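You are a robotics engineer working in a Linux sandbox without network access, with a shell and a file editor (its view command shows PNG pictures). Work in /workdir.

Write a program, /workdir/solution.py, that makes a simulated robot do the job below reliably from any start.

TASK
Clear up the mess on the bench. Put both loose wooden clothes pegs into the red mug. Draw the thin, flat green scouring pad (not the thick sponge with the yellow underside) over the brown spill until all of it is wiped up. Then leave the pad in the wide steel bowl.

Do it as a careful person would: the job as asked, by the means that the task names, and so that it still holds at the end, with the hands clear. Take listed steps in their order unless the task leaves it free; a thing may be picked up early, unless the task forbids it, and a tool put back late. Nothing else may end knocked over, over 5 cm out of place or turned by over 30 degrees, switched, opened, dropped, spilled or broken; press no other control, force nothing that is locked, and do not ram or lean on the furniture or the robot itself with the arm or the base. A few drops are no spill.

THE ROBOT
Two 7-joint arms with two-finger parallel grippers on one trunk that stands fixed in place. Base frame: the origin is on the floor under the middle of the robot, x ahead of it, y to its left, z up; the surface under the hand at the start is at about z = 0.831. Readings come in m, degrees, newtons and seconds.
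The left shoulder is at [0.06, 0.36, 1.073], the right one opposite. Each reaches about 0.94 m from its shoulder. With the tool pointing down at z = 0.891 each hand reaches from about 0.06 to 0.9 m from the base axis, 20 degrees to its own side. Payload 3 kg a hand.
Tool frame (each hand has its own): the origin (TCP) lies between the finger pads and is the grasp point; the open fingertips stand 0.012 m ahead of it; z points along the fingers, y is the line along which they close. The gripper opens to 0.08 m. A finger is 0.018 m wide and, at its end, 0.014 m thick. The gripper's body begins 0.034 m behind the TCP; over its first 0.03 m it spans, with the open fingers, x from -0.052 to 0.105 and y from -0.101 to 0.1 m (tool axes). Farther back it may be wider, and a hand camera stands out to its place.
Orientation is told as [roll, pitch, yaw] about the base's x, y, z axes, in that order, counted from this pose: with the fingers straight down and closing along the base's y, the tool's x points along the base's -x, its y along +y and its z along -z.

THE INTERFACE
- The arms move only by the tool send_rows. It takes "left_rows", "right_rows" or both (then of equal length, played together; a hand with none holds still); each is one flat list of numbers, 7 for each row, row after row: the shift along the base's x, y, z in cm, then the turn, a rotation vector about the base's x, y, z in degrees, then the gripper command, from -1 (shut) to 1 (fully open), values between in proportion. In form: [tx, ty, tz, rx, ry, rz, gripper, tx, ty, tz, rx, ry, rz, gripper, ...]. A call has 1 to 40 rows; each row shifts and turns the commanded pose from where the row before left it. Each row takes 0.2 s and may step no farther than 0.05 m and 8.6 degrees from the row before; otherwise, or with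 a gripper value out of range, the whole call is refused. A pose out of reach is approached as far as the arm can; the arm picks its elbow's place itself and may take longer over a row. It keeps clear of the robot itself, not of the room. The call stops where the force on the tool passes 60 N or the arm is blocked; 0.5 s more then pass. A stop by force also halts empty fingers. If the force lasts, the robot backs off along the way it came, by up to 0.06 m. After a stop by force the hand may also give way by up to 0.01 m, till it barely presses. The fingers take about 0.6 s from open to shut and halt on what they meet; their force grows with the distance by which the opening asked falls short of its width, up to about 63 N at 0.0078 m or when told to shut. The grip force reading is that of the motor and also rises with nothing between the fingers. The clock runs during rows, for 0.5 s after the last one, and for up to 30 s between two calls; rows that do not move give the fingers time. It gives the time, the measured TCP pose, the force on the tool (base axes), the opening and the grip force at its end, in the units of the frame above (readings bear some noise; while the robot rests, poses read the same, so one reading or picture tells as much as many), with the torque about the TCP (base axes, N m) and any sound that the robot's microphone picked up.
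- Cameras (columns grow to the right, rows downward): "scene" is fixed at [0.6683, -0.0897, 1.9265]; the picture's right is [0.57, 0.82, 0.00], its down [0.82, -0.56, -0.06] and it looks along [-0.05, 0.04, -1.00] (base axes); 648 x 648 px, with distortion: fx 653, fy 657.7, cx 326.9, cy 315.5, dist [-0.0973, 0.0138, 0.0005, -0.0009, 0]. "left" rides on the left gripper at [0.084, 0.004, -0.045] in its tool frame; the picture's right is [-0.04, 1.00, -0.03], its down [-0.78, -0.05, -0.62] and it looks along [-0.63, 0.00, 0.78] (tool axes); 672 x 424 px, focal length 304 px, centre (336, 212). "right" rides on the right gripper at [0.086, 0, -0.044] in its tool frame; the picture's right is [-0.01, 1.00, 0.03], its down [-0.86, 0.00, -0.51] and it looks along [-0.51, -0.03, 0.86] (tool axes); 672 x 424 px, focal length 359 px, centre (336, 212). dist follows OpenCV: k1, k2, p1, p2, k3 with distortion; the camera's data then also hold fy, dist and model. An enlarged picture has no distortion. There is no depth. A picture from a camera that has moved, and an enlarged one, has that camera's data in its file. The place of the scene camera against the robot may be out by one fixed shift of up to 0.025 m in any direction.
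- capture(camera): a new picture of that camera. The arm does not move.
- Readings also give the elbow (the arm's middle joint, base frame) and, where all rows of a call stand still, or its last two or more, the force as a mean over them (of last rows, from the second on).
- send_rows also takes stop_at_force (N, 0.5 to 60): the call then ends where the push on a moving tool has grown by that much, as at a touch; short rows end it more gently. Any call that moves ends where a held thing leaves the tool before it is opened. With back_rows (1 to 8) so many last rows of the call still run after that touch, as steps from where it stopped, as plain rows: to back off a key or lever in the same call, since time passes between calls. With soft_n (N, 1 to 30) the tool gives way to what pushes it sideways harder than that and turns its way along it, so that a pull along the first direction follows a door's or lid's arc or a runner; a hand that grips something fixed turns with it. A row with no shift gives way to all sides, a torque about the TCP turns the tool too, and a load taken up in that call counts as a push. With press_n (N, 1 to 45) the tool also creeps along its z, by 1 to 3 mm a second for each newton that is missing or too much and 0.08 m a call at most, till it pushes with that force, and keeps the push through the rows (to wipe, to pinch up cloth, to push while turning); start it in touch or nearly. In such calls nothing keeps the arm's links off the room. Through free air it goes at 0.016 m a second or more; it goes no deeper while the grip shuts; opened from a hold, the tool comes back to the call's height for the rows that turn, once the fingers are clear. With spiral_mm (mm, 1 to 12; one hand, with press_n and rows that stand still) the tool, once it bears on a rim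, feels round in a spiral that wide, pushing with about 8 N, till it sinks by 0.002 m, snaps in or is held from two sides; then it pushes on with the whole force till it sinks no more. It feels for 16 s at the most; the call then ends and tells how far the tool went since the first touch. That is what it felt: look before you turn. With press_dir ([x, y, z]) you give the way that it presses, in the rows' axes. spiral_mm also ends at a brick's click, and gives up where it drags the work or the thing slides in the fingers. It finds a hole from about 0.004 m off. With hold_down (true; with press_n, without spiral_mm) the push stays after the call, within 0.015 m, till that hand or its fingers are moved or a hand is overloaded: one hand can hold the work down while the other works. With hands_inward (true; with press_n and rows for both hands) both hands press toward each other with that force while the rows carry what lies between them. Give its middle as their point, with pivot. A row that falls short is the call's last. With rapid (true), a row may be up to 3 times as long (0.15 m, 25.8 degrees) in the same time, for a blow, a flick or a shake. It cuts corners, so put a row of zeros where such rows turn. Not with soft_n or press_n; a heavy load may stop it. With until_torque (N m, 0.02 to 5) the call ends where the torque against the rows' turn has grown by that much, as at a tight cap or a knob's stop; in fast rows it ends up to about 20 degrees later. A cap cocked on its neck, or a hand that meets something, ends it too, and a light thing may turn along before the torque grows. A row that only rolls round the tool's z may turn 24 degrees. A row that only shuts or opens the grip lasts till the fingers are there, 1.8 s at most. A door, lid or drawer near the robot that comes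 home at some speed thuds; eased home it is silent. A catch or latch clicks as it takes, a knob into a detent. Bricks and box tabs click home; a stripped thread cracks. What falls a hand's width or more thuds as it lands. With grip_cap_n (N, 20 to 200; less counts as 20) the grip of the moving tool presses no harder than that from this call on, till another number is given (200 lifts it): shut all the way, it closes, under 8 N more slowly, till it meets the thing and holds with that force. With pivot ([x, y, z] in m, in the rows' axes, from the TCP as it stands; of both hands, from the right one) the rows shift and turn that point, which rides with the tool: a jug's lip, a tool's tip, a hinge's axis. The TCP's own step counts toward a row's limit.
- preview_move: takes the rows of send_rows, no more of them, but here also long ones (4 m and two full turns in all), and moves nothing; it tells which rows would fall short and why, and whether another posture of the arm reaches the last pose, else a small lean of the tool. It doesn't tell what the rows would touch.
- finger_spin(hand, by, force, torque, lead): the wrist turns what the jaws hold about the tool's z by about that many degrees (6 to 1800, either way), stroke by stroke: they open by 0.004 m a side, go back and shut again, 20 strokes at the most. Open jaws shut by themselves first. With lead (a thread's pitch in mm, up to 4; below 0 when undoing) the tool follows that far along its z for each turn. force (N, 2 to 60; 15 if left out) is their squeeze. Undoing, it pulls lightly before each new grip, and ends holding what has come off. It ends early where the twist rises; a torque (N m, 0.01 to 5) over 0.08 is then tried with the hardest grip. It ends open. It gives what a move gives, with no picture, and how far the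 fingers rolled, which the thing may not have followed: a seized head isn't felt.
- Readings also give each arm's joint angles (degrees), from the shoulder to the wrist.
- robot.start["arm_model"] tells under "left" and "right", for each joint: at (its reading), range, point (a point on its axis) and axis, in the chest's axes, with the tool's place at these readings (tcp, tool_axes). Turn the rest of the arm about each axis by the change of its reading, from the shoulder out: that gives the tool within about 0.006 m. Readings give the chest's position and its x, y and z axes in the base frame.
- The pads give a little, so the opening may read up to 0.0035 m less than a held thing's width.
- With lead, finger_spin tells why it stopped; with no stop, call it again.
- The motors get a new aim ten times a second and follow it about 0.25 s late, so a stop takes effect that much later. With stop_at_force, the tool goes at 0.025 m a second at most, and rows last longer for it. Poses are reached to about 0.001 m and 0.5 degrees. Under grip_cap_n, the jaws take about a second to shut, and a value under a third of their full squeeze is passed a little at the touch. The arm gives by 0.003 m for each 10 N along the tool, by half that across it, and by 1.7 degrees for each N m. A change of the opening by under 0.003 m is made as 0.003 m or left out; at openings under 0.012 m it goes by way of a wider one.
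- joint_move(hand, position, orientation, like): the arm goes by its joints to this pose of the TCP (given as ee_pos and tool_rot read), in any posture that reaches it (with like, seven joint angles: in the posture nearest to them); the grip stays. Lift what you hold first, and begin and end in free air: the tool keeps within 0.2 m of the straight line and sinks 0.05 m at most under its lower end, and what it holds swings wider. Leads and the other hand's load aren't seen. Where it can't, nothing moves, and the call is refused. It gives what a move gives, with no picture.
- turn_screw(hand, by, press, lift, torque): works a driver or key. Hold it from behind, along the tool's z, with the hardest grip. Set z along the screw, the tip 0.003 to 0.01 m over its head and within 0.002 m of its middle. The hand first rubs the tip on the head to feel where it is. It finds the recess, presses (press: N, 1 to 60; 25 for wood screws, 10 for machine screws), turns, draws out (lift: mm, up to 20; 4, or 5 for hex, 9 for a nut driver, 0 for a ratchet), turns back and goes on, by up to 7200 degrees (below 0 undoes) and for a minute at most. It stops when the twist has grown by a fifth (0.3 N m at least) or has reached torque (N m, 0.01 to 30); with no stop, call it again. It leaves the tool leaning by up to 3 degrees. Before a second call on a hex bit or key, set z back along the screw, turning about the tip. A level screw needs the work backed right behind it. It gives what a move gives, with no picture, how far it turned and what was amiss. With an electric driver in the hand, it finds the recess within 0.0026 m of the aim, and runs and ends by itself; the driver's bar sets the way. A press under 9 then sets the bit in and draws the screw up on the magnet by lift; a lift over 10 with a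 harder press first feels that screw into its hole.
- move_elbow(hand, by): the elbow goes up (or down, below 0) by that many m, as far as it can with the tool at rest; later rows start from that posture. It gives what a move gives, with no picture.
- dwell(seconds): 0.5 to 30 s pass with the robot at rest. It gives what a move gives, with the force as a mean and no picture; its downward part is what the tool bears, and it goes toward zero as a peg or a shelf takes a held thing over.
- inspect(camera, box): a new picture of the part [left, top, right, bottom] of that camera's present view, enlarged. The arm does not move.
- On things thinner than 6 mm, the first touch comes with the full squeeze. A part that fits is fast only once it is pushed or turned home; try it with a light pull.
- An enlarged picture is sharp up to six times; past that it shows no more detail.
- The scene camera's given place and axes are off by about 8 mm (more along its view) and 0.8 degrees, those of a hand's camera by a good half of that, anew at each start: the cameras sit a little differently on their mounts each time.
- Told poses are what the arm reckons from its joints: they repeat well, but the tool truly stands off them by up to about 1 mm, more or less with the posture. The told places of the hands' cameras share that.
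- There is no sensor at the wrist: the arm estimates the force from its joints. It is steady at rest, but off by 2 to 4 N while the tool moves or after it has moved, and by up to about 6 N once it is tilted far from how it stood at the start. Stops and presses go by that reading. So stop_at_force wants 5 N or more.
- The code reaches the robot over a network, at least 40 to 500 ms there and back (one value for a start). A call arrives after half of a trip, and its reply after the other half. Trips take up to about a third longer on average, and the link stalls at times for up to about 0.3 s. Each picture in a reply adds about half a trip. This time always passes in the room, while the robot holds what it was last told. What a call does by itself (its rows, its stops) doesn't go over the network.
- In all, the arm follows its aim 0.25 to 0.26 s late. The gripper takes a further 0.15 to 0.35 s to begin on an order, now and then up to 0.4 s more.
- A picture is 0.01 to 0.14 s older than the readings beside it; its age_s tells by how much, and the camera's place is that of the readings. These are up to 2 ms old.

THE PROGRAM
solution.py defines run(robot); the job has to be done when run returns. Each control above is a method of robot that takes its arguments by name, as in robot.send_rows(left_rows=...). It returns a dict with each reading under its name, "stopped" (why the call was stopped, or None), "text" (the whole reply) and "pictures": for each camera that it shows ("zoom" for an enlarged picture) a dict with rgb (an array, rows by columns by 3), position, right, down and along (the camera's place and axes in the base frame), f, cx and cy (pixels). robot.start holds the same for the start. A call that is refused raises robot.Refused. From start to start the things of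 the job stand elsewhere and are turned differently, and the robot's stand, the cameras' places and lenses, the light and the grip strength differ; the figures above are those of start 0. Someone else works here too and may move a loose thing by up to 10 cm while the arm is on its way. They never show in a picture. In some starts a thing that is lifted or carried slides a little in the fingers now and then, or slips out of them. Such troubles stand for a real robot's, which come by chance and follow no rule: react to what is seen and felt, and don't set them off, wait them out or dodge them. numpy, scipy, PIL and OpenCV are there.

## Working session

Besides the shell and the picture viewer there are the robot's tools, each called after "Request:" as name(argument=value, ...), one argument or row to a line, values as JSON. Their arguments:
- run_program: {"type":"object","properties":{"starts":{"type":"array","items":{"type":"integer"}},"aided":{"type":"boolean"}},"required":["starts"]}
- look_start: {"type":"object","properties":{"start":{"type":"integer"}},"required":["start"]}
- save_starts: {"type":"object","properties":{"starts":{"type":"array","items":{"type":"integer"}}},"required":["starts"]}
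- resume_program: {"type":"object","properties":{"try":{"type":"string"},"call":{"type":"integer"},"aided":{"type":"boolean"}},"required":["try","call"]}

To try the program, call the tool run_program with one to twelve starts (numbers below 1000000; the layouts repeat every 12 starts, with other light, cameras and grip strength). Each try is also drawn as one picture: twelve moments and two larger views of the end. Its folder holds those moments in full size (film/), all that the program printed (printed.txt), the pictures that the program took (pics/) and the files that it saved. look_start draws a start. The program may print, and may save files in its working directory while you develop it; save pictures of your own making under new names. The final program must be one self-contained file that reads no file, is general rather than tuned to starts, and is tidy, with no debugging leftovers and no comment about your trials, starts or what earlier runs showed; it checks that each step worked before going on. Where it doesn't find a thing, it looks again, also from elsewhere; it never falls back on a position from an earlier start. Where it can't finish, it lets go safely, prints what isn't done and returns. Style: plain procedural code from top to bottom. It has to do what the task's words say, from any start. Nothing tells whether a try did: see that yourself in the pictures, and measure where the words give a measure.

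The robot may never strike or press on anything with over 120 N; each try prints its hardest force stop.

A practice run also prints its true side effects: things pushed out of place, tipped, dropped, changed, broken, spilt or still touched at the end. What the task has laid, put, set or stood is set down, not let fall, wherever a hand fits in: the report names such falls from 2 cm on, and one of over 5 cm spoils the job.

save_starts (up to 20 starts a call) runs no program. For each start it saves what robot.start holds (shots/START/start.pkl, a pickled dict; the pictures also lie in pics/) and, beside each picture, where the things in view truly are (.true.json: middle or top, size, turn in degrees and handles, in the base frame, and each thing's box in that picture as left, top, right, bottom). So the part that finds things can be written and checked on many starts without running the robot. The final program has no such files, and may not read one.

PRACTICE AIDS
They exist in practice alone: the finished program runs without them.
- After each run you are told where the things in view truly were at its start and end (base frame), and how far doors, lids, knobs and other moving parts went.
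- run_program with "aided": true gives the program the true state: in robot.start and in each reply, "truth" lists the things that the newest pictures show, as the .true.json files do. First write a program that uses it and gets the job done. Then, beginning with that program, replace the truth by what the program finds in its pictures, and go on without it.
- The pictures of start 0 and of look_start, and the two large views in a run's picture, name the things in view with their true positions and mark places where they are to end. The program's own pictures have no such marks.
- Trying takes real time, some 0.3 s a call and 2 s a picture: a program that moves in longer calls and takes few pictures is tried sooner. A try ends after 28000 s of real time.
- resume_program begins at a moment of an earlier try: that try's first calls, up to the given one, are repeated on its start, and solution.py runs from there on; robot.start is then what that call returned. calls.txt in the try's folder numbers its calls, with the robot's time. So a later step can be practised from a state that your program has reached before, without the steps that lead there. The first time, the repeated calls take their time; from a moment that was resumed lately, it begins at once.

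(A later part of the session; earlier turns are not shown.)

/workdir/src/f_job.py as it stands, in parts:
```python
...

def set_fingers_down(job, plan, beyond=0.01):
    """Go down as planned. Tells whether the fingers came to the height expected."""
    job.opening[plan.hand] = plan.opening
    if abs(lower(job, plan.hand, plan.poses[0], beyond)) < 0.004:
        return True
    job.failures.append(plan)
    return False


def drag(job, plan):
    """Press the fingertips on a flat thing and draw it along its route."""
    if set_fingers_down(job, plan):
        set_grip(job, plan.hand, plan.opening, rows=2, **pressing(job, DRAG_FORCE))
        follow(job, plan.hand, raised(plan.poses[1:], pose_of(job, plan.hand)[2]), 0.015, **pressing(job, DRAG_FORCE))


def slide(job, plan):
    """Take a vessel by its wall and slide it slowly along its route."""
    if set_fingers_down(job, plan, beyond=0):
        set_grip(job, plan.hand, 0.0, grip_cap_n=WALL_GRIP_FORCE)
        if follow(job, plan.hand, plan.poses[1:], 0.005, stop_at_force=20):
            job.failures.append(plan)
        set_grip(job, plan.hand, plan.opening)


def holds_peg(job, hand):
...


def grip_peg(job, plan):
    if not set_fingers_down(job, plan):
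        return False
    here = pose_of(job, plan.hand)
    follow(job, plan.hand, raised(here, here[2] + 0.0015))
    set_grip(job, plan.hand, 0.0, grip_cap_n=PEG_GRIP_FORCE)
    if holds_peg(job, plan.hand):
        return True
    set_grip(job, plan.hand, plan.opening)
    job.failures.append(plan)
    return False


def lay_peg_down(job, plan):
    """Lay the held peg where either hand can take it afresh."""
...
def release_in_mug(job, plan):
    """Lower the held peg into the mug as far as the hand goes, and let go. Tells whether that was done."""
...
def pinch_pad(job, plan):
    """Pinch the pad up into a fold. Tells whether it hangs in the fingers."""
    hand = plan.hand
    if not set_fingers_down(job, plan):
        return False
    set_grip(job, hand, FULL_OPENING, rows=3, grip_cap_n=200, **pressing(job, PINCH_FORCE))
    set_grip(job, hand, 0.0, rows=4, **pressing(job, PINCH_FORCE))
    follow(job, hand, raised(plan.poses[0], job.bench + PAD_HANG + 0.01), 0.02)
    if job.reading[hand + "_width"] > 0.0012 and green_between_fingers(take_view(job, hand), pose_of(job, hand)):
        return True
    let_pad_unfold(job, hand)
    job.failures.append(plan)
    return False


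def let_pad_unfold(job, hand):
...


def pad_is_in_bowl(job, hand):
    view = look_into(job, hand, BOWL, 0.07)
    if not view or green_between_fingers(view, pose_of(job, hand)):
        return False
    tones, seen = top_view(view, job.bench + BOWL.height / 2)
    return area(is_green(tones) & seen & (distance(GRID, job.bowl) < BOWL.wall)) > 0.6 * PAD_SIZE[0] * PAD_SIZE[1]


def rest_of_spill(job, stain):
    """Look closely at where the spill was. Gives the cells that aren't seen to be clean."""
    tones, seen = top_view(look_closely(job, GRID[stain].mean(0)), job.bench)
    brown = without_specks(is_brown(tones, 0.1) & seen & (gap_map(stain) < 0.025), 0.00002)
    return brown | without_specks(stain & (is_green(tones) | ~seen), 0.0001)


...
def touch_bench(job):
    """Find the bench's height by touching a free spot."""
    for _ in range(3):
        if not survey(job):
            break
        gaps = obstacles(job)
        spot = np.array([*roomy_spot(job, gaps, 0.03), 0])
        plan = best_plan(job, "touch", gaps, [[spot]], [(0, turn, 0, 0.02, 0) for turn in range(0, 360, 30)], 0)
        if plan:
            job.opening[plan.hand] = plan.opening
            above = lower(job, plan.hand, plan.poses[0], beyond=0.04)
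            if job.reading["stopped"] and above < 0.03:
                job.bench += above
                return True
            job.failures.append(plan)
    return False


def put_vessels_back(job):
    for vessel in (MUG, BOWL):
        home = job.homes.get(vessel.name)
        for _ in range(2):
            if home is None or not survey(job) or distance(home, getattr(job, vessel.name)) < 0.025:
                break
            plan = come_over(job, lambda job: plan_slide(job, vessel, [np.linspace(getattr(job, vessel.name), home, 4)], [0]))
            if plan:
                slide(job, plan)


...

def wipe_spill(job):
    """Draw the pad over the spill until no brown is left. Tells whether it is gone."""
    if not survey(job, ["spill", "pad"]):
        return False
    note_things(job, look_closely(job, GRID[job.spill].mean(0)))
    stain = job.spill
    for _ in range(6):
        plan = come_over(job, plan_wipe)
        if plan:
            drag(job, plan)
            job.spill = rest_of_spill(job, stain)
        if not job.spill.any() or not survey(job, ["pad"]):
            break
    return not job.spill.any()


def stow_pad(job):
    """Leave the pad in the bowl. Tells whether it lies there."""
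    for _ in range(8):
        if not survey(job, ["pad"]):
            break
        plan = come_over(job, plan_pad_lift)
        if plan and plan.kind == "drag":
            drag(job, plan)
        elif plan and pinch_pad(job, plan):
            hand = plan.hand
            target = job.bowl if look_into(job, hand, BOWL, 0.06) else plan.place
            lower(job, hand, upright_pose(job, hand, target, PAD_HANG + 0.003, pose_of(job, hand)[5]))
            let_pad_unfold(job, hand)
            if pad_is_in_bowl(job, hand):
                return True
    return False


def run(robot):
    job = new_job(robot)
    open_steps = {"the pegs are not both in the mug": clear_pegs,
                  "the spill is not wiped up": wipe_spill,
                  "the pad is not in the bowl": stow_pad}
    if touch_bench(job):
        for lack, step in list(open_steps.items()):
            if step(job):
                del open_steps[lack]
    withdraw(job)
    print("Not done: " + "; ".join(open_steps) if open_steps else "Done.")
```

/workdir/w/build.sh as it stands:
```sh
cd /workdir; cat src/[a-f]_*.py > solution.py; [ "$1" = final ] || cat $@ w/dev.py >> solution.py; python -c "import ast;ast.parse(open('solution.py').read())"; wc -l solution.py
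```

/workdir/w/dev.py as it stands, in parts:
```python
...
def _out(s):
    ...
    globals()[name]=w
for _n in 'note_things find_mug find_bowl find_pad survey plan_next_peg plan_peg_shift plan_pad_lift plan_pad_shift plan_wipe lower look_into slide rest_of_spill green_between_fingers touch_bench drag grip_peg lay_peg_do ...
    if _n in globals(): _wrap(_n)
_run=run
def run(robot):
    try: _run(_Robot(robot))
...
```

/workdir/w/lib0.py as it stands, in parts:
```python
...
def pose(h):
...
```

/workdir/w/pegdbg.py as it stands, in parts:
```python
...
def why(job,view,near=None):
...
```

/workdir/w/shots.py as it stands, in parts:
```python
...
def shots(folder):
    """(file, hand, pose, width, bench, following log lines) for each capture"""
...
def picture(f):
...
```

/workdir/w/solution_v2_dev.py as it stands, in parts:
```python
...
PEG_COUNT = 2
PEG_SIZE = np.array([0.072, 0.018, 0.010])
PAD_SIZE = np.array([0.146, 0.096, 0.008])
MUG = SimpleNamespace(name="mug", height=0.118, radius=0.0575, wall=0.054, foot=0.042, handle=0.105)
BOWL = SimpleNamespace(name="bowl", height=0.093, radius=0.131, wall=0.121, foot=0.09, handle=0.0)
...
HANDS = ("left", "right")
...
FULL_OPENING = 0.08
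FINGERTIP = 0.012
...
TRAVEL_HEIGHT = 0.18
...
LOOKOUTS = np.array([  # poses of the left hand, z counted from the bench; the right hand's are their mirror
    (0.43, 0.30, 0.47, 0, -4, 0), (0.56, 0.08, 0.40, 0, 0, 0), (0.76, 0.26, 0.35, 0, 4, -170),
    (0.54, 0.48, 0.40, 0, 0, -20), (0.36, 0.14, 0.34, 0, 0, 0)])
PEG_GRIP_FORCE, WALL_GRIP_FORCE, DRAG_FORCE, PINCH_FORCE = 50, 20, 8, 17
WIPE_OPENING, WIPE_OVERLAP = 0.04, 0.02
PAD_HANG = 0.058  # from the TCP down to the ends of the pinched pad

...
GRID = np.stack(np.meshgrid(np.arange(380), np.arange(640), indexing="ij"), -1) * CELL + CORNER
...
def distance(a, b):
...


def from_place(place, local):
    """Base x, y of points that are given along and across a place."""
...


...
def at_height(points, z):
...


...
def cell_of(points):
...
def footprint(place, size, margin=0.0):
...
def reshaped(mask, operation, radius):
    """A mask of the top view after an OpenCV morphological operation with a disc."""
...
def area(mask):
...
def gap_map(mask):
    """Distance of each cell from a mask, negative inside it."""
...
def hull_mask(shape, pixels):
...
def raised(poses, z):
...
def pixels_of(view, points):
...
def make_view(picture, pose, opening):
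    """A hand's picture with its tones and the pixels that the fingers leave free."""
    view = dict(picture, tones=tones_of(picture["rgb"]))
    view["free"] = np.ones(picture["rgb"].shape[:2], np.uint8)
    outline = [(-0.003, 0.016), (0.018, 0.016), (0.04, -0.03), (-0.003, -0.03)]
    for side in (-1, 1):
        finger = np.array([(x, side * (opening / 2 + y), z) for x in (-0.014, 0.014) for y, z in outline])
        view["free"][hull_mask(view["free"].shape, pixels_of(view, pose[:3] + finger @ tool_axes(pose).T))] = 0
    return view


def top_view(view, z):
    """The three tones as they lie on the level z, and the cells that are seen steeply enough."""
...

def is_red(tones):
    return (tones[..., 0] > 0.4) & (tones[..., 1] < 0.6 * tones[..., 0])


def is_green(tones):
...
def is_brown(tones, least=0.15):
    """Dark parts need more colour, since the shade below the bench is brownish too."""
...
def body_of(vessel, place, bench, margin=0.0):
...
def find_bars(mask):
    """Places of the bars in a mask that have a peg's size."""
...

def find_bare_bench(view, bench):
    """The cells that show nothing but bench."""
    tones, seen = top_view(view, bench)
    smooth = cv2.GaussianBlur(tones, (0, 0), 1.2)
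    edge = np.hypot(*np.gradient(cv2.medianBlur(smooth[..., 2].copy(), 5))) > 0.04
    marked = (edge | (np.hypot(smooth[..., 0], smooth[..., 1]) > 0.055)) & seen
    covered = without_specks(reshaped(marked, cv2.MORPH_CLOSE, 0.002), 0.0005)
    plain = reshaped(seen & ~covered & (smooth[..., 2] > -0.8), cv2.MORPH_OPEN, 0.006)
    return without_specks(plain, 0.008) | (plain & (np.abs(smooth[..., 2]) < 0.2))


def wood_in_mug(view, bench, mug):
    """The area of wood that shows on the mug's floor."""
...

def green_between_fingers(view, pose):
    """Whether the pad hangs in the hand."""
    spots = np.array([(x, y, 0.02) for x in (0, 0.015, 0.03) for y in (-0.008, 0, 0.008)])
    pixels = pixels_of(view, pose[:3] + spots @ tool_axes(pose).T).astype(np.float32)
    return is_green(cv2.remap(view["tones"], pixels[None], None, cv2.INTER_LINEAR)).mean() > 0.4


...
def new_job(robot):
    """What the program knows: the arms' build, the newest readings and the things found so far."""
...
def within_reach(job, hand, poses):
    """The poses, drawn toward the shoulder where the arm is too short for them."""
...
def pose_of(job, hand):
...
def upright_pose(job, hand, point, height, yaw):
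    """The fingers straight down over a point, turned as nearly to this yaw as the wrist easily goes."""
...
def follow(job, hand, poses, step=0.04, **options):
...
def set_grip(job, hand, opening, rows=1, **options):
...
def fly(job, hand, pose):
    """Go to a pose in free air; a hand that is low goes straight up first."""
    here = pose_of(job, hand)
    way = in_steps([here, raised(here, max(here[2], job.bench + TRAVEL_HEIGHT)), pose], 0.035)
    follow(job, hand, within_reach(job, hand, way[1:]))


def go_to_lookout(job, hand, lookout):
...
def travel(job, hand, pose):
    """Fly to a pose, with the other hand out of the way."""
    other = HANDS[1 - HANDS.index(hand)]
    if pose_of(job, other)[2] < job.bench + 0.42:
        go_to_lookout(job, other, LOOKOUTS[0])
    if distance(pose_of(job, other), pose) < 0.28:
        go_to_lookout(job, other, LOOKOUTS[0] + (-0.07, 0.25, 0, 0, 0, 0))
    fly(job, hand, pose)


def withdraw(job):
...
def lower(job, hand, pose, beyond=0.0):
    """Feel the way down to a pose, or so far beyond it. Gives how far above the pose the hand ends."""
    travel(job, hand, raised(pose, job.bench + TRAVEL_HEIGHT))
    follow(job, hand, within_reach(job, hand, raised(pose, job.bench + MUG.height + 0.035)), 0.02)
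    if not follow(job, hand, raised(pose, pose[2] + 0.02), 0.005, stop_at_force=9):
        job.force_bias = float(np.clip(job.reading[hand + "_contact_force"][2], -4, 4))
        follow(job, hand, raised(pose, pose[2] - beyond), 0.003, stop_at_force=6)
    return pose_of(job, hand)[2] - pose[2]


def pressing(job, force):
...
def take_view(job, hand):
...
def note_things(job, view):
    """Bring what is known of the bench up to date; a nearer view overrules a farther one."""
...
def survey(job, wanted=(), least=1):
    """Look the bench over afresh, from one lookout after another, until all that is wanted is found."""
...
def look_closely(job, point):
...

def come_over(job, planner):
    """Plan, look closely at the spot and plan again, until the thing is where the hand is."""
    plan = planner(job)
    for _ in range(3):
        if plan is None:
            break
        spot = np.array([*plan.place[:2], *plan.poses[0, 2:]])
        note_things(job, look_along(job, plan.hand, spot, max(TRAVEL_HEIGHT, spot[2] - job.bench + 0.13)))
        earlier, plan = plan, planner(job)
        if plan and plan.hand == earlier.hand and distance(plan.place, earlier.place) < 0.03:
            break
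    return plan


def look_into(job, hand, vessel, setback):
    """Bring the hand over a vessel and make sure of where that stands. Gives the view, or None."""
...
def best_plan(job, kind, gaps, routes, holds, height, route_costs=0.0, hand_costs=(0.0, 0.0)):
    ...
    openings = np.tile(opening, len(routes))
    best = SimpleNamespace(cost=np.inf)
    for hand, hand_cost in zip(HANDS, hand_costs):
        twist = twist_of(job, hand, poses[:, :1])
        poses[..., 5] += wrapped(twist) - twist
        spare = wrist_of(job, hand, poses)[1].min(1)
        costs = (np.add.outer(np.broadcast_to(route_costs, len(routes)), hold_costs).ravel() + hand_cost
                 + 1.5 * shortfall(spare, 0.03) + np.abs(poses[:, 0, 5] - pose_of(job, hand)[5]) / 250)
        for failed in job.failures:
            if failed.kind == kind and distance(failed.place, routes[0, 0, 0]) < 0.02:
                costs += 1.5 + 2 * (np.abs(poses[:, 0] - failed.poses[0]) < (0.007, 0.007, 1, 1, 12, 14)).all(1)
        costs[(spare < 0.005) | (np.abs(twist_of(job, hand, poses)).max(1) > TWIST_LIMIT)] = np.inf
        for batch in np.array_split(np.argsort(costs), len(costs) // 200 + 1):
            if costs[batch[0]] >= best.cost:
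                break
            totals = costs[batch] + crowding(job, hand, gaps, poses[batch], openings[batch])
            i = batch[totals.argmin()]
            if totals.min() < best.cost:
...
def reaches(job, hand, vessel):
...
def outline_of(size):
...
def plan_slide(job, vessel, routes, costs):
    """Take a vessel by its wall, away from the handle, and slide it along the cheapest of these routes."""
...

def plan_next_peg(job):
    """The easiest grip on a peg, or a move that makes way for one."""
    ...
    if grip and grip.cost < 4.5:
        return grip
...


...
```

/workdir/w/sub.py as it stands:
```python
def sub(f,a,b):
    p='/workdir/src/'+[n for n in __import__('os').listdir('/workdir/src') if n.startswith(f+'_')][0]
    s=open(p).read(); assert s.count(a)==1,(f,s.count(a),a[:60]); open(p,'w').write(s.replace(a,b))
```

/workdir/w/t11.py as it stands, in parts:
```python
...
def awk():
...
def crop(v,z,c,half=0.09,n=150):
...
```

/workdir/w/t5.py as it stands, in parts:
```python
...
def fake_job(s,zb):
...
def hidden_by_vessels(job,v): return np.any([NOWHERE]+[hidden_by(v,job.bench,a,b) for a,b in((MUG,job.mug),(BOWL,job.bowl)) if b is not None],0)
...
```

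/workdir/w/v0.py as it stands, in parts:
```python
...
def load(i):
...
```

View /workdir/w/tmp.png

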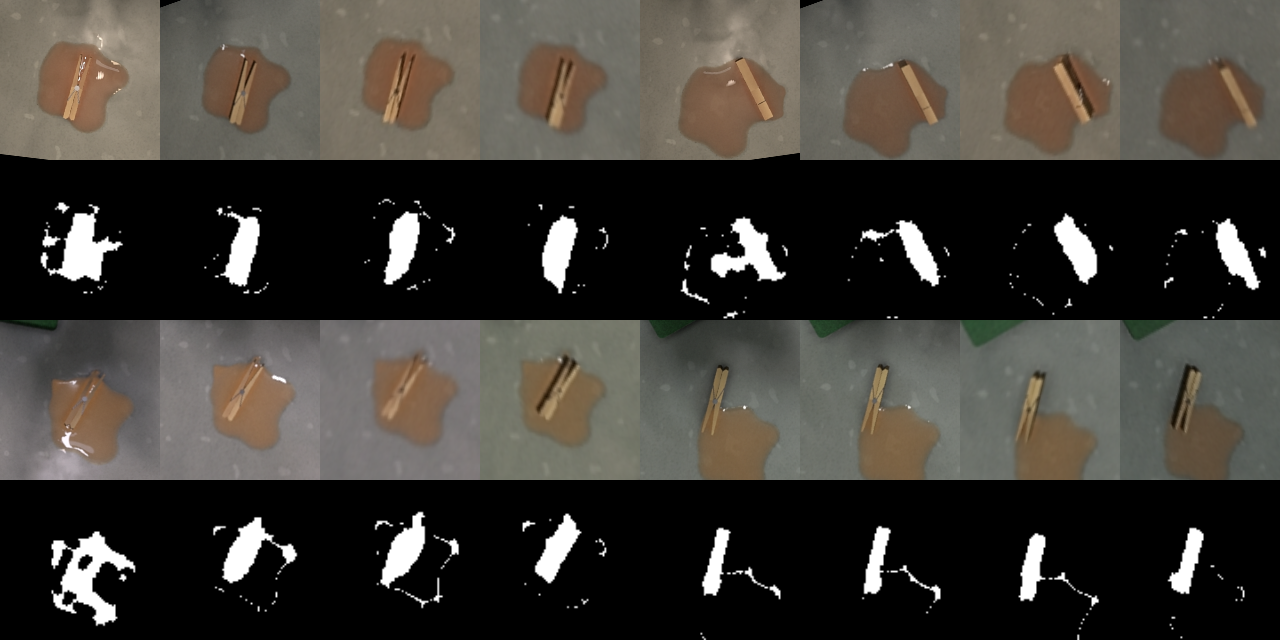

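```bash
cd /workdir && cp -r src w/src_v2 && python - <<'EOF'
import sys; sys.path.insert(0,'w')
from sub import sub
sub('b','''def is_red(tones):
    return (tones[..., 0] > 0.4) & (tones[..., 1] < 0.6 * tones[..., 0])''','''def is_red(tones, least=0.4):
    return (tones[..., 0] > least) & (tones[..., 1] < 0.6 * tones[..., 0])''')
sub('b','''def find_bare_bench(view, bench):''','''def find_pegs_in_spill(view, bench, spill):
    """Places of the bars that stand out from the even brown of the spill, its glints aside."""
    tones, seen = top_view(view, bench + 0.7 * PEG_SIZE[2])
    brown = reshaped(is_brown(tones) & seen, cv2.MORPH_CLOSE, 0.004) & (gap_map(spill) < PEG_SIZE[0] + 0.02)
    pool = reshaped(brown, cv2.MORPH_OPEN, 0.014)
    liquid = np.median(tones[spill], 0)
    glints = ~is_brown(tones, 0.6 * liquid[:2].sum()) & (tones[..., 2] > liquid[2] - 0.1)
    odd = (np.abs(tones - liquid).max(-1) > 0.06) & ~reshaped(glints, cv2.MORPH_DILATE, 0.002)
    bars = find_bars(reshaped(brown & (odd | ~pool), cv2.MORPH_CLOSE, 0.004))
    return [bar for bar in bars if (footprint(bar, PEG_SIZE, 0.015) & spill).any()]


def find_bare_bench(view, bench):''')
sub('b','''def green_between_fingers(view, pose):''','''def fills_outline(view, coloured, points):
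    """Whether the pixels of a colour lie where these points of a thing say they should."""
    outline, free = hull_mask(coloured.shape, pixels_of(view, points)), view["free"] > 0
    return (outline & coloured)[free].sum() > 0.52 * (outline | coloured)[free].sum()


def green_between_fingers(view, pose):''')
sub('c','''    """Go to a pose in free air; a hand that is low goes straight up first."""''','''    """Go to a pose in free air; a hand that is low goes straight up first."""''')
sub('c','''    follow(job, hand, within_reach(job, hand, way[1:]))''','''    return follow(job, hand, within_reach(job, hand, way[1:]))''')
sub('c','''        go_to_lookout(job, other, LOOKOUTS[0] + (-0.07, 0.25, 0, 0, 0, 0))
    fly(job, hand, pose)''','''        go_to_lookout(job, other, LOOKOUTS[0] + (-0.07, 0.25, 0, 0, 0, 0))
    return fly(job, hand, pose)''')
sub('c','''    travel(job, hand, raised(pose, job.bench + TRAVEL_HEIGHT))
    follow(job, hand, within_reach(job, hand, raised(pose, job.bench + MUG.height + 0.035)), 0.02)
    if not follow(job, hand, raised(pose, pose[2] + 0.02), 0.005, stop_at_force=9):
''','''    stopped = (travel(job, hand, raised(pose, job.bench + TRAVEL_HEIGHT))
               or follow(job, hand, within_reach(job, hand, raised(pose, job.bench + MUG.height + 0.035)), 0.02)
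               or follow(job, hand, raised(pose, pose[2] + 0.02), 0.005, stop_at_force=9))
    if not stopped:
''')
sub('d','''            return view
        if job.reading["stopped"]:
            break
''','''            return view
''')
s=open('src/f_job.py').read()
a=s.index('def drag(job, plan):'); b=s.index('def slide(job, plan):')
s=s[:a]+'''def set_fingers_on_pad(job, plan):
    """Go down on the pad. Tells whether it is felt and seen to lie there still."""
    corners = at_height(from_place(plan.place, outline_of(PAD_SIZE)), job.bench + PAD_SIZE[2])
    if not set_fingers_down(job, plan):
        return False
    view = take_view(job, plan.hand)
    return fills_outline(view, is_green(view["tones"]), corners) or failed(job, plan)


def drag(job, plan):
    """Press the fingertips on the flat thing under them and draw it along its route."""
    set_grip(job, plan.hand, plan.opening, rows=2, **pressing(job, DRAG_FORCE))
    follow(job, plan.hand, raised(plan.poses[1:], pose_of(job, plan.hand)[2]), 0.015, **pressing(job, DRAG_FORCE))


'''+s[b:]
a=s.index('def set_fingers_down'); b=s.index('def set_fingers_on_pad')
s=s[:a]+'''def failed(job, plan):
    """Note that a plan didn't work, so that the next one differs."""
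    job.failures.append(plan)
    return False


def set_fingers_down(job, plan, beyond=0.01):
    """Go down as planned. Tells whether the fingers came to the height expected."""
    job.opening[plan.hand] = plan.opening
    return abs(lower(job, plan.hand, plan.poses[0], beyond)) < 0.004 or failed(job, plan)


'''+s[b:]
a=s.index('def pad_is_in_bowl'); b=s.index('def rest_of_spill')
s=s[:a]+'''def release_in_bowl(job, plan):
    """Lay the held pad into the bowl, deeper if it clings to the fingers. Tells whether it is seen to lie there."""
    hand = plan.hand
    for height in PAD_HANG - 0.01 * np.arange(4):
        view = look_into(job, hand, BOWL, 0.06)
        if view and not green_between_fingers(view, pose_of(job, hand)):
            return green_in_bowl(view, job.bench, job.bowl) > 0.6 * PAD_SIZE[0] * PAD_SIZE[1]
        spot = job.bowl if view else plan.place
        if lower(job, hand, upright_pose(job, hand, spot, height, pose_of(job, hand)[5])) < 0.02:
            let_pad_unfold(job, hand)
    return False


def let_go(job):
    """Set down whatever a hand still holds."""
    for hand in HANDS:
        if job.opening[hand] == 0 and job.reading[hand + "_width"] > 0.001:
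            follow(job, hand, raised(pose_of(job, hand), job.bench + FINGERTIP), 0.005, stop_at_force=9)
            set_grip(job, hand, 0.05)


'''+s[b:]
a=s.index('def put_vessels_back'); b=s.index('def wipe_spill')
s=s[:a]+'''def put_back(job, vessel):
    """Slide a vessel that was moved aside back to where it stood."""
    home = job.homes.get(vessel.name)
    for _ in range(3):
        if home is None or not survey(job) or distance(home, getattr(job, vessel.name)) < 0.025:
            return
        plan = come_over(job, plan_way_home, vessel)
        if plan:
            slide(job, plan)


def seek_peg(job, missing):
    """A plan for the next peg, or None. One that is missing is sought from all sides, and then in the spill."""
    for lookouts in (1, len(LOOKOUTS)) if missing else (1,):
        if not survey(job, ["pegs"] if missing else [], lookouts):
            break
        plan = come_over(job, plan_next_peg)
        if plan is None:
            for peg in job.pegs:
                note_things(job, look_closely(job, peg))
            plan = come_over(job, plan_next_peg)
        if plan:
            return plan
    if missing and survey(job, ["spill"]):
        job.pegs = find_pegs_in_spill(look_closely(job, GRID[job.spill].mean(0)), job.bench, job.spill)
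        return plan_next_peg(job)
    return None


def clear_pegs(job):
    """Put the pegs into the mug. Tells whether they are all there."""
    in_mug, wood = 0, 0.0
    for _ in range(16):
        plan = seek_peg(job, missing=in_mug < PEG_COUNT)
        if plan is None:
            break
        if plan.kind == "drag":
            if set_fingers_down(job, plan):
                drag(job, plan)
        elif plan.kind != "grip":
            job.homes.setdefault(plan.kind, getattr(job, plan.kind))
            slide(job, plan)
        elif grip_peg(job, plan):
            direct = reaches(job, plan.hand, MUG)
            released = direct and release_in_mug(job, plan)
            if holds_peg(job, plan.hand):
                lay_peg_down(job, plan)
            elif direct:
                view = look_into(job, plan.hand, MUG, -0.008)
                before, wood = wood, wood_in_mug(view, job.bench, job.mug) if view else wood
                in_mug += wood > 0.0003 + (0 if released else before)
    cleared = in_mug >= PEG_COUNT and not job.pegs
    for vessel in (MUG, BOWL):
        put_back(job, vessel)
    return cleared


'''+s[b:]
a=s.index('def stow_pad')
s=s[:a]+'''def stow_pad(job):
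    """Leave the pad in the bowl. Tells whether it lies there."""
    for _ in range(8):
        if not survey(job, ["pad"]):
            break
        plan = come_over(job, plan_pad_lift)
        if not plan or not set_fingers_on_pad(job, plan):
            continue
        if plan.kind == "drag":
            drag(job, plan)
        elif pinch_pad(job, plan) and release_in_bowl(job, plan):
            return True
    return False


def run(robot):
    job = new_job(robot)
    open_steps = {"the pegs are not both in the mug": clear_pegs,
                  "the spill is not wiped up": wipe_spill,
                  "the pad is not in the bowl": stow_pad}
    try:
        if touch_bench(job):
            for lack, step in list(open_steps.items()):
                if step(job):
                    del open_steps[lack]
    except robot.Refused as refusal:
        print("The robot refused a move:", refusal)
    let_go(job)
    withdraw(job)
    print("Not done: " + "; ".join(open_steps) if open_steps else "Done.")
'''
open('src/f_job.py','w').write(s)
sub('f','''            job.failures.append(plan)
        set_grip(job, plan.hand, plan.opening)''','''            failed(job, plan)
        set_grip(job, plan.hand, plan.opening)''')
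sub('f','''    set_grip(job, plan.hand, plan.opening)
    job.failures.append(plan)
    return False''','''    set_grip(job, plan.hand, plan.opening)
    return failed(job, plan)''')
sub('f','''    if not set_fingers_down(job, plan):
        return False
    set_grip(job, hand, FULL_OPENING''','''    set_grip(job, hand, FULL_OPENING''')
sub('f','''    let_pad_unfold(job, hand)
    job.failures.append(plan)
    return False''','''    let_pad_unfold(job, hand)
    return failed(job, plan)''')
sub('f','''                return True
            job.failures.append(plan)''','''                return True
            failed(job, plan)''')
sub('f','''        return False
    set_grip(job, hand, 0.028)
    return True''','''        return False
    view = take_view(job, hand)
    if not fills_outline(view, is_red(view["tones"], 0.15), body_of(MUG, job.mug, job.bench)):
        return False
    set_grip(job, hand, 0.028)
    return True''')
sub('f','''        if plan:
            drag(job, plan)
            job.spill''','''        if plan and set_fingers_on_pad(job, plan):
            drag(job, plan)
            job.spill''')
sub('f','job.bench + PAD_HANG + 0.01)','job.bench + PAD_HANG + 0.007)')
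sub('a','PAD_HANG = 0.058','PAD_HANG = 0.061')
sub('d','def come_over(job, planner):','def come_over(job, planner, *details):')
sub('d','    plan = planner(job)\n','    plan = planner(job, *details)\n')
sub('d','plan, planner(job)','plan, planner(job, *details)')
sub('e','''        for failed in job.failures:
            if failed.kind == kind and distance(failed.place, routes[0, 0, 0]) < 0.02:
                costs += 1.5 + 2 * (np.abs(poses[:, 0] - failed.poses[0])''','''        for failure in job.failures:
            if failure.kind == kind and distance(failure.place, routes[0, 0, 0]) < 0.02:
                costs += 1.5 + 2 * (np.abs(poses[:, 0] - failure.poses[0])''')
sub('e','''def plan_next_peg(job):''','''def plan_way_home(job, vessel):
    return plan_slide(job, vessel, [np.linspace(getattr(job, vessel.name), job.homes[vessel.name], 4)], [0])


def plan_next_peg(job):''')
sub('b','''def fills_outline(''','''def green_in_bowl(view, bench, bowl):
    """The area of green that shows inside the bowl."""
    tones, seen = top_view(view, bench + BOWL.height / 2)
    return area(is_green(tones) & seen & (distance(GRID, bowl) < BOWL.wall))


def fills_outline(''')
d=open('w/dev.py').read()
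d=d.replace("pad_is_in_bowl stow_pad'","release_in_bowl green_in_bowl find_pegs_in_spill stow_pad'").replace("_run=run\n",'''_fo=fills_outline
def fills_outline(view,c,p):
    o=hull_mask(c.shape,pixels_of(view,p)); f=view['free']>0
    _out(f"iou {'mug' if len(p)>40 else 'pad'} {(o&c)[f].sum()/max(1,(o|c)[f].sum()):.2f}"); return _fo(view,c,p)
_run=run
''')
open('w/dev.py','w').write(d)
EOF
sh w/build.sh; cat > w/t14.py <<'EOF'
import sys; sys.path.insert(0,'w')
from t11 import *
from shots import *
for r in awk():
    v=r['view']
    if r['tag']=='inmug':
        c=is_red(v['tones'],0.15); o=hull_mask(c.shape,pixels_of(v,body_of(MUG,r['mug'],r['bench']))); f=v['free']>0
        print(r['i'],round((o&c)[f].sum()/(o|c)[f].sum(),2))
    elif 'close' in r['tag']: print(r['i'],r['tag'],find_pegs_in_spill(v,r['bench'],r['spill']))
S=shots('runs/009_start5')
for k,s in enumerate(S): print(k,s['hand'][0],s['pose'].round(2).tolist(),end='; ')
EOF
python w/t14.py
```

```text
1175 solution.py
1 0.71
1 pad_close []
12 0.71
12 pad_close []
15 0.84
15 spill0_close [array([  0.855,  -0.028, -13.693])]
15 spill4_close [array([ 0.829,  0.011, 27.224])]
26 0.81
26 pad_close []
34 0.75
34 spill0_close [array([  0.801,   0.014, -27.673])]
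47 0.92
47 spill6_close [array([  0.776,   0.018, -11.593])]
47 pad_close []
0 l [0.43, 0.3, 1.3, -0.1, -4.1, -0.1]; 1 r [0.43, -0.3, 1.3, 0.0, -3.9, 0.0]; 2 l [0.43, 0.3, 1.3, 0.1, -4.2, -0.1]; 3 r [0.43, -0.3, 1.3, 0.1, -3.8, 0.1]; 4 l [0.73, 0.05, 1.01, 0.3, -0.1, -4.4]; 5 l [0.66, 0.21, 1.04, 0.1, -0.3, -5.4]; 6 l [0.43, 0.3, 1.3, 0.1, -4.1, 0.1]; 7 r [0.43, -0.3, 1.3, 0.1, -3.8, 0.1]; 8 r [0.78, -0.03, 1.01, 0.1, -17.2, -63.6]; 9 r [0.6, 0.2, 1.04, 0.1, 0.0, -43.5]; 10 l [0.43, 0.3, 1.3, -0.2, -4.0, 0.2]; 11 r [0.43, -0.3, 1.3, 0.0, -4.4, -0.2]; 12 l [0.56, 0.06, 1.01, 0.4, -0.1, -5.8]; 13 l [0.64, 0.24, 1.04, -0.1, 0.0, -11.4]; 14 l [0.66, 0.24, 1.06, 0.0, 0.0, -11.4]; 15 l [0.43, 0.3, 1.3, 0.0, -4.2, -0.2]; 16 r [0.43, -0.3, 1.3, 0.0, -4.4, -0.2]; 17 l [0.58, 0.08, 1.25, 0.3, -4.0, -0.1]; 18 r [0.58, -0.08, 1.25, 0.0, -4.1, 0.0]; 19 l [0.43, 0.3, 1.3, -0.1, -4.2, 0.2]; 20 r [0.43, -0.3, 1.3, -0.1, -4.0, 0.0]; 21 l [0.58, 0.08, 1.25, 0.3, -4.0, -0.1]; 22 r [0.58, -0.08, 1.25, 0.0, -4.1, 0.0]; 23 l [0.43, 0.3, 1.3, 0.1, -4.0, -0.2]; 24 r [0.43, -0.3, 1.3, -0.1, -4.0, 0.0]; 25 l [0.58, 0.08, 1.25, -0.2, -4.0, 0.1]; 26 r [0.58, -0.08, 1.25, 0.2, -4.1, -0.1]; 27 l [0.43, 0.3, 1.3, -0.4, -4.1, 0.1]; 28 r [0.43, -0.3, 1.3, -0.2, -4.1, 0.0]; 29 l [0.58, 0.08, 1.25, 0.3, -4.2, 0.2]; 30 r [0.58, -0.08, 1.25, -0.2, -4.0, 0.1]; 31 l [0.43, 0.3, 1.3, 0.1, -3.9, -0.2]; 32 r [0.43, -0.3, 1.3, 0.2, -4.1, 0.1]; 33 l [0.58, 0.08, 1.25, 0.0, -3.9, -0.3]; 34 r [0.58, -0.08, 1.25, -0.3, -4.0, -0.1]; 35 l [0.43, 0.3, 1.3, -0.2, -4.0, 0.2]; 36 r [0.43, -0.3, 1.3, 0.1, -4.3, 0.1]; 37 l [0.58, 0.08, 1.25, 0.0, -3.9, 0.2]; 38 r [0.58, -0.08, 1.25, -0.1, -4.1, 0.0]; 39 l [0.43, 0.3, 1.3, 0.0, -3.9, 0.2]; 40 r [0.43, -0.3, 1.3, 0.3, -3.9, 0.1]; 41 l [0.58, 0.08, 1.25, -0.2, -4.2, -0.2]; 42 r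 [0.58, -0.08, 1.25, 0.2, -4.2, 0.0]; 43 l [0.43, 0.3, 1.3, 0.4, -4.0, 0.1]; 44 r [0.43, -0.3, 1.3, 0.1, -4.2, 0.0]; 45 l [0.58, 0.08, 1.25, -0.1, -4.0, -0.3]; 46 r [0.58, -0.08, 1.25, 0.1, -4.0, -0.1]; 47 l [0.43, 0.3, 1.3, 0.0, -3.8, 0.1]; 48 r [0.43, -0.3, 1.3, 0.0, -4.0, -0.1]; 49 l [0.58, 0.08, 1.25, -0.1, -4.1, 0.2]; 50 r [0.58, -0.08, 1.25, 0.1, -4.0, -0.1]; 51 l [0.43, 0.3, 1.3, -0.1, -4.1, 0.2]; 52 r [0.43, -0.3, 1.3, -0.1, -4.0, 0.1]; 53 r [0.58, 0.11, 1.01, 0.1, 30.2, 102.8]; 54 r [0.78, -0.06, 1.04, 0.1, -0.6, 22.6]; 55 l [0.43, 0.3, 1.3, 0.0, -4.0, 0.0]; 56 r [0.43, -0.3, 1.3, 0.1, -4.3, -0.1]; 57 r [0.65, 0.01, 1.01, -0.1, 0.2, -62.3]; 58 r [0.66, -0.03, 0.88, -0.4, 0.1, -62.4]; 59 r [0.76, -0.25, 1.09, -0.2, -0.1, -62.5]; 60 r [0.75, -0.24, 1.09, 0.0, -0.1, -62.5]; 
```

```bash
cd /workdir && cat > w/t14.py <<'EOF'
import sys; sys.path.insert(0,'w')
from t11 import *
from shots import *
from pegdbg import why
S=shots('runs/009_start5'); job=fake_job(v0.load(5)[0],S[15]['bench']); T=[]
for s in S[15:19]:
    v=make_view(picture(s['file']),s['pose'],s['width']); note_things(job,v); print(s['hand'],job.mug,job.pegs); why(job,v,(0.677,0.192))
    c=np.array([0.68,0.2]); a=crop(v,job.bench+0.007,c,n=270).copy(); i,j=cell_of(c)
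    h=cv2.resize(hidden_by_vessels(job,v)[i-45:i+45,j-45:j+45].astype(np.uint8),(270,270)); a[cv2.Canny(h*255,50,100)>0]=255; T.append(a)
cv2.imwrite('w/tmp.png',np.hstack(T))
EOF
python w/t14.py
```

```text
left [  0.662   0.238 108.   ] []
right [  0.662   0.238 108.   ] []
[ 0.678  0.193 16.863] seen,seenb,woodb,ground [0.89  0.749 0.022 0.652] tone [ 0.224  0.29  -0.181] pale,std,area [ 0.054  0.318 12.4  ] off -0.120000005
left [  0.658   0.24  108.   ] []
[ 0.685  0.19  13.226] seen,seenb,woodb,ground [1.    0.685 0.011 0.619] tone [ 0.186  0.218 -0.05 ] pale,std,area [-0.027  0.166 12.8  ] off -0.126
right [  0.648   0.246 108.   ] [array([ 0.676,  0.193, 14.799])]
[ 0.676  0.193 14.799] seen,seenb,woodb,ground [1.    0.912 0.022 0.709] tone [ 0.225  0.285 -0.103] pale,std,area [ 0.038  0.299 12.92 ] off -0.128
```

View /workdir/w/tmp.png

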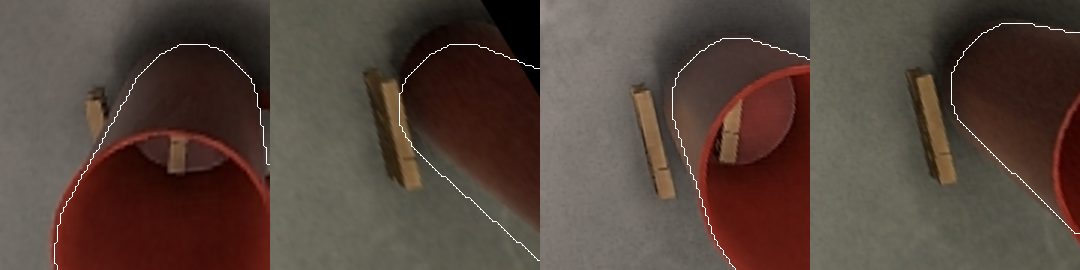

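```bash
cd /workdir && python - <<'EOF'
import sys; sys.path.insert(0,'w')
from sub import sub
sub('b','''    seen &= ~hidden
    wood = is_brown(tones) & seen
    ground = seen & (is_green(tones) | (np.hypot(tones[..., 0], tones[..., 1]) < 0.1) & (tones[..., 2] > -0.6))
''','''    shown = seen & ~hidden
    wood = is_brown(tones) & shown
    ground = shown & (is_green(tones) | (np.hypot(tones[..., 0], tones[..., 1]) < 0.1) & (tones[..., 2] > -0.6))
''')
sub('b','in_view = seen[beyond < 0.002].mean() > 0.93 and','in_view = shown[beyond < 0.002].mean() > 0.85 and')
EOF
python w/t14.py | grep -v seen; time python w/t7.py | tail -8
```

```text
left [  0.662   0.238 108.   ] []
right [  0.662   0.238 108.   ] [array([ 0.678,  0.193, 16.863])]
left [  0.658   0.24  108.   ] [array([ 0.685,  0.19 , 13.226])]
right [  0.648   0.246 108.   ] [array([ 0.676,  0.193, 14.799])]
s11 left FALSE [ 0.778  0.272 82.698]
s13 handle [  0.552   0.238 128.   ] [  0.554   0.235 244.   ]
s18 handle [  0.558   0.24  148.   ] [  0.559   0.244 204.   ]
s25 handle [  0.552   0.232 120.   ] [  0.554   0.236 244.   ]
s26 handle [  0.588   0.278 156.   ] [ 0.587  0.278 85.   ]
s30 handle [  0.556   0.24  140.   ] [  0.559   0.244 204.   ]
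s42 handle [  0.558   0.238 136.   ] [  0.559   0.244 204.   ]
257
real	1m30.339s
user	1m31.806s
sys	0m0.793s
```

```bash
cd /workdir && sh w/build.sh; cat > w/ev.sh <<'EOF'
# notable events: sh w/ev.sh 012
for d in /workdir/runs/$1_start*; do echo "== ${d##*/}: $(grep '^ *iou' $d/log.txt | sed 's/ *iou //' | tr '\n' ' ') wood $(grep wood_in $d/log.txt | sed 's/.*-> 0.00//' | tr '\n' ' ') green $(grep green_in $d/log.txt | sed 's/.*-> 0.0//' | tr '\n' ' ') rest $(grep rest_of $d/log.txt | sed 's/.*-> mask(//; s/cm2.*//' | tr '\n' ' ') costs $(grep -B1 -v 'plan_' $d/log.txt | grep -o '<[a-z]* [a-z]* c=[0-9]*\.[0-9]' | sed 's/<\(.\)[a-z]* \(.\)[a-z]* c=/\1\2/' | tr '\n' ' ')"
grep "False\|left the tool\|blocked\|Traceback\|Error\|look_into.*None\|lay_peg\|in_spill\|60 N" $d/log.txt | grep -v green_between | sed 's/\b0\././g; s/^ */  /; s/F\[.*STOP/STOP/; s/; the comm.*//' | cut -c1-170; done
EOF
```

```text
1175 solution.py
```

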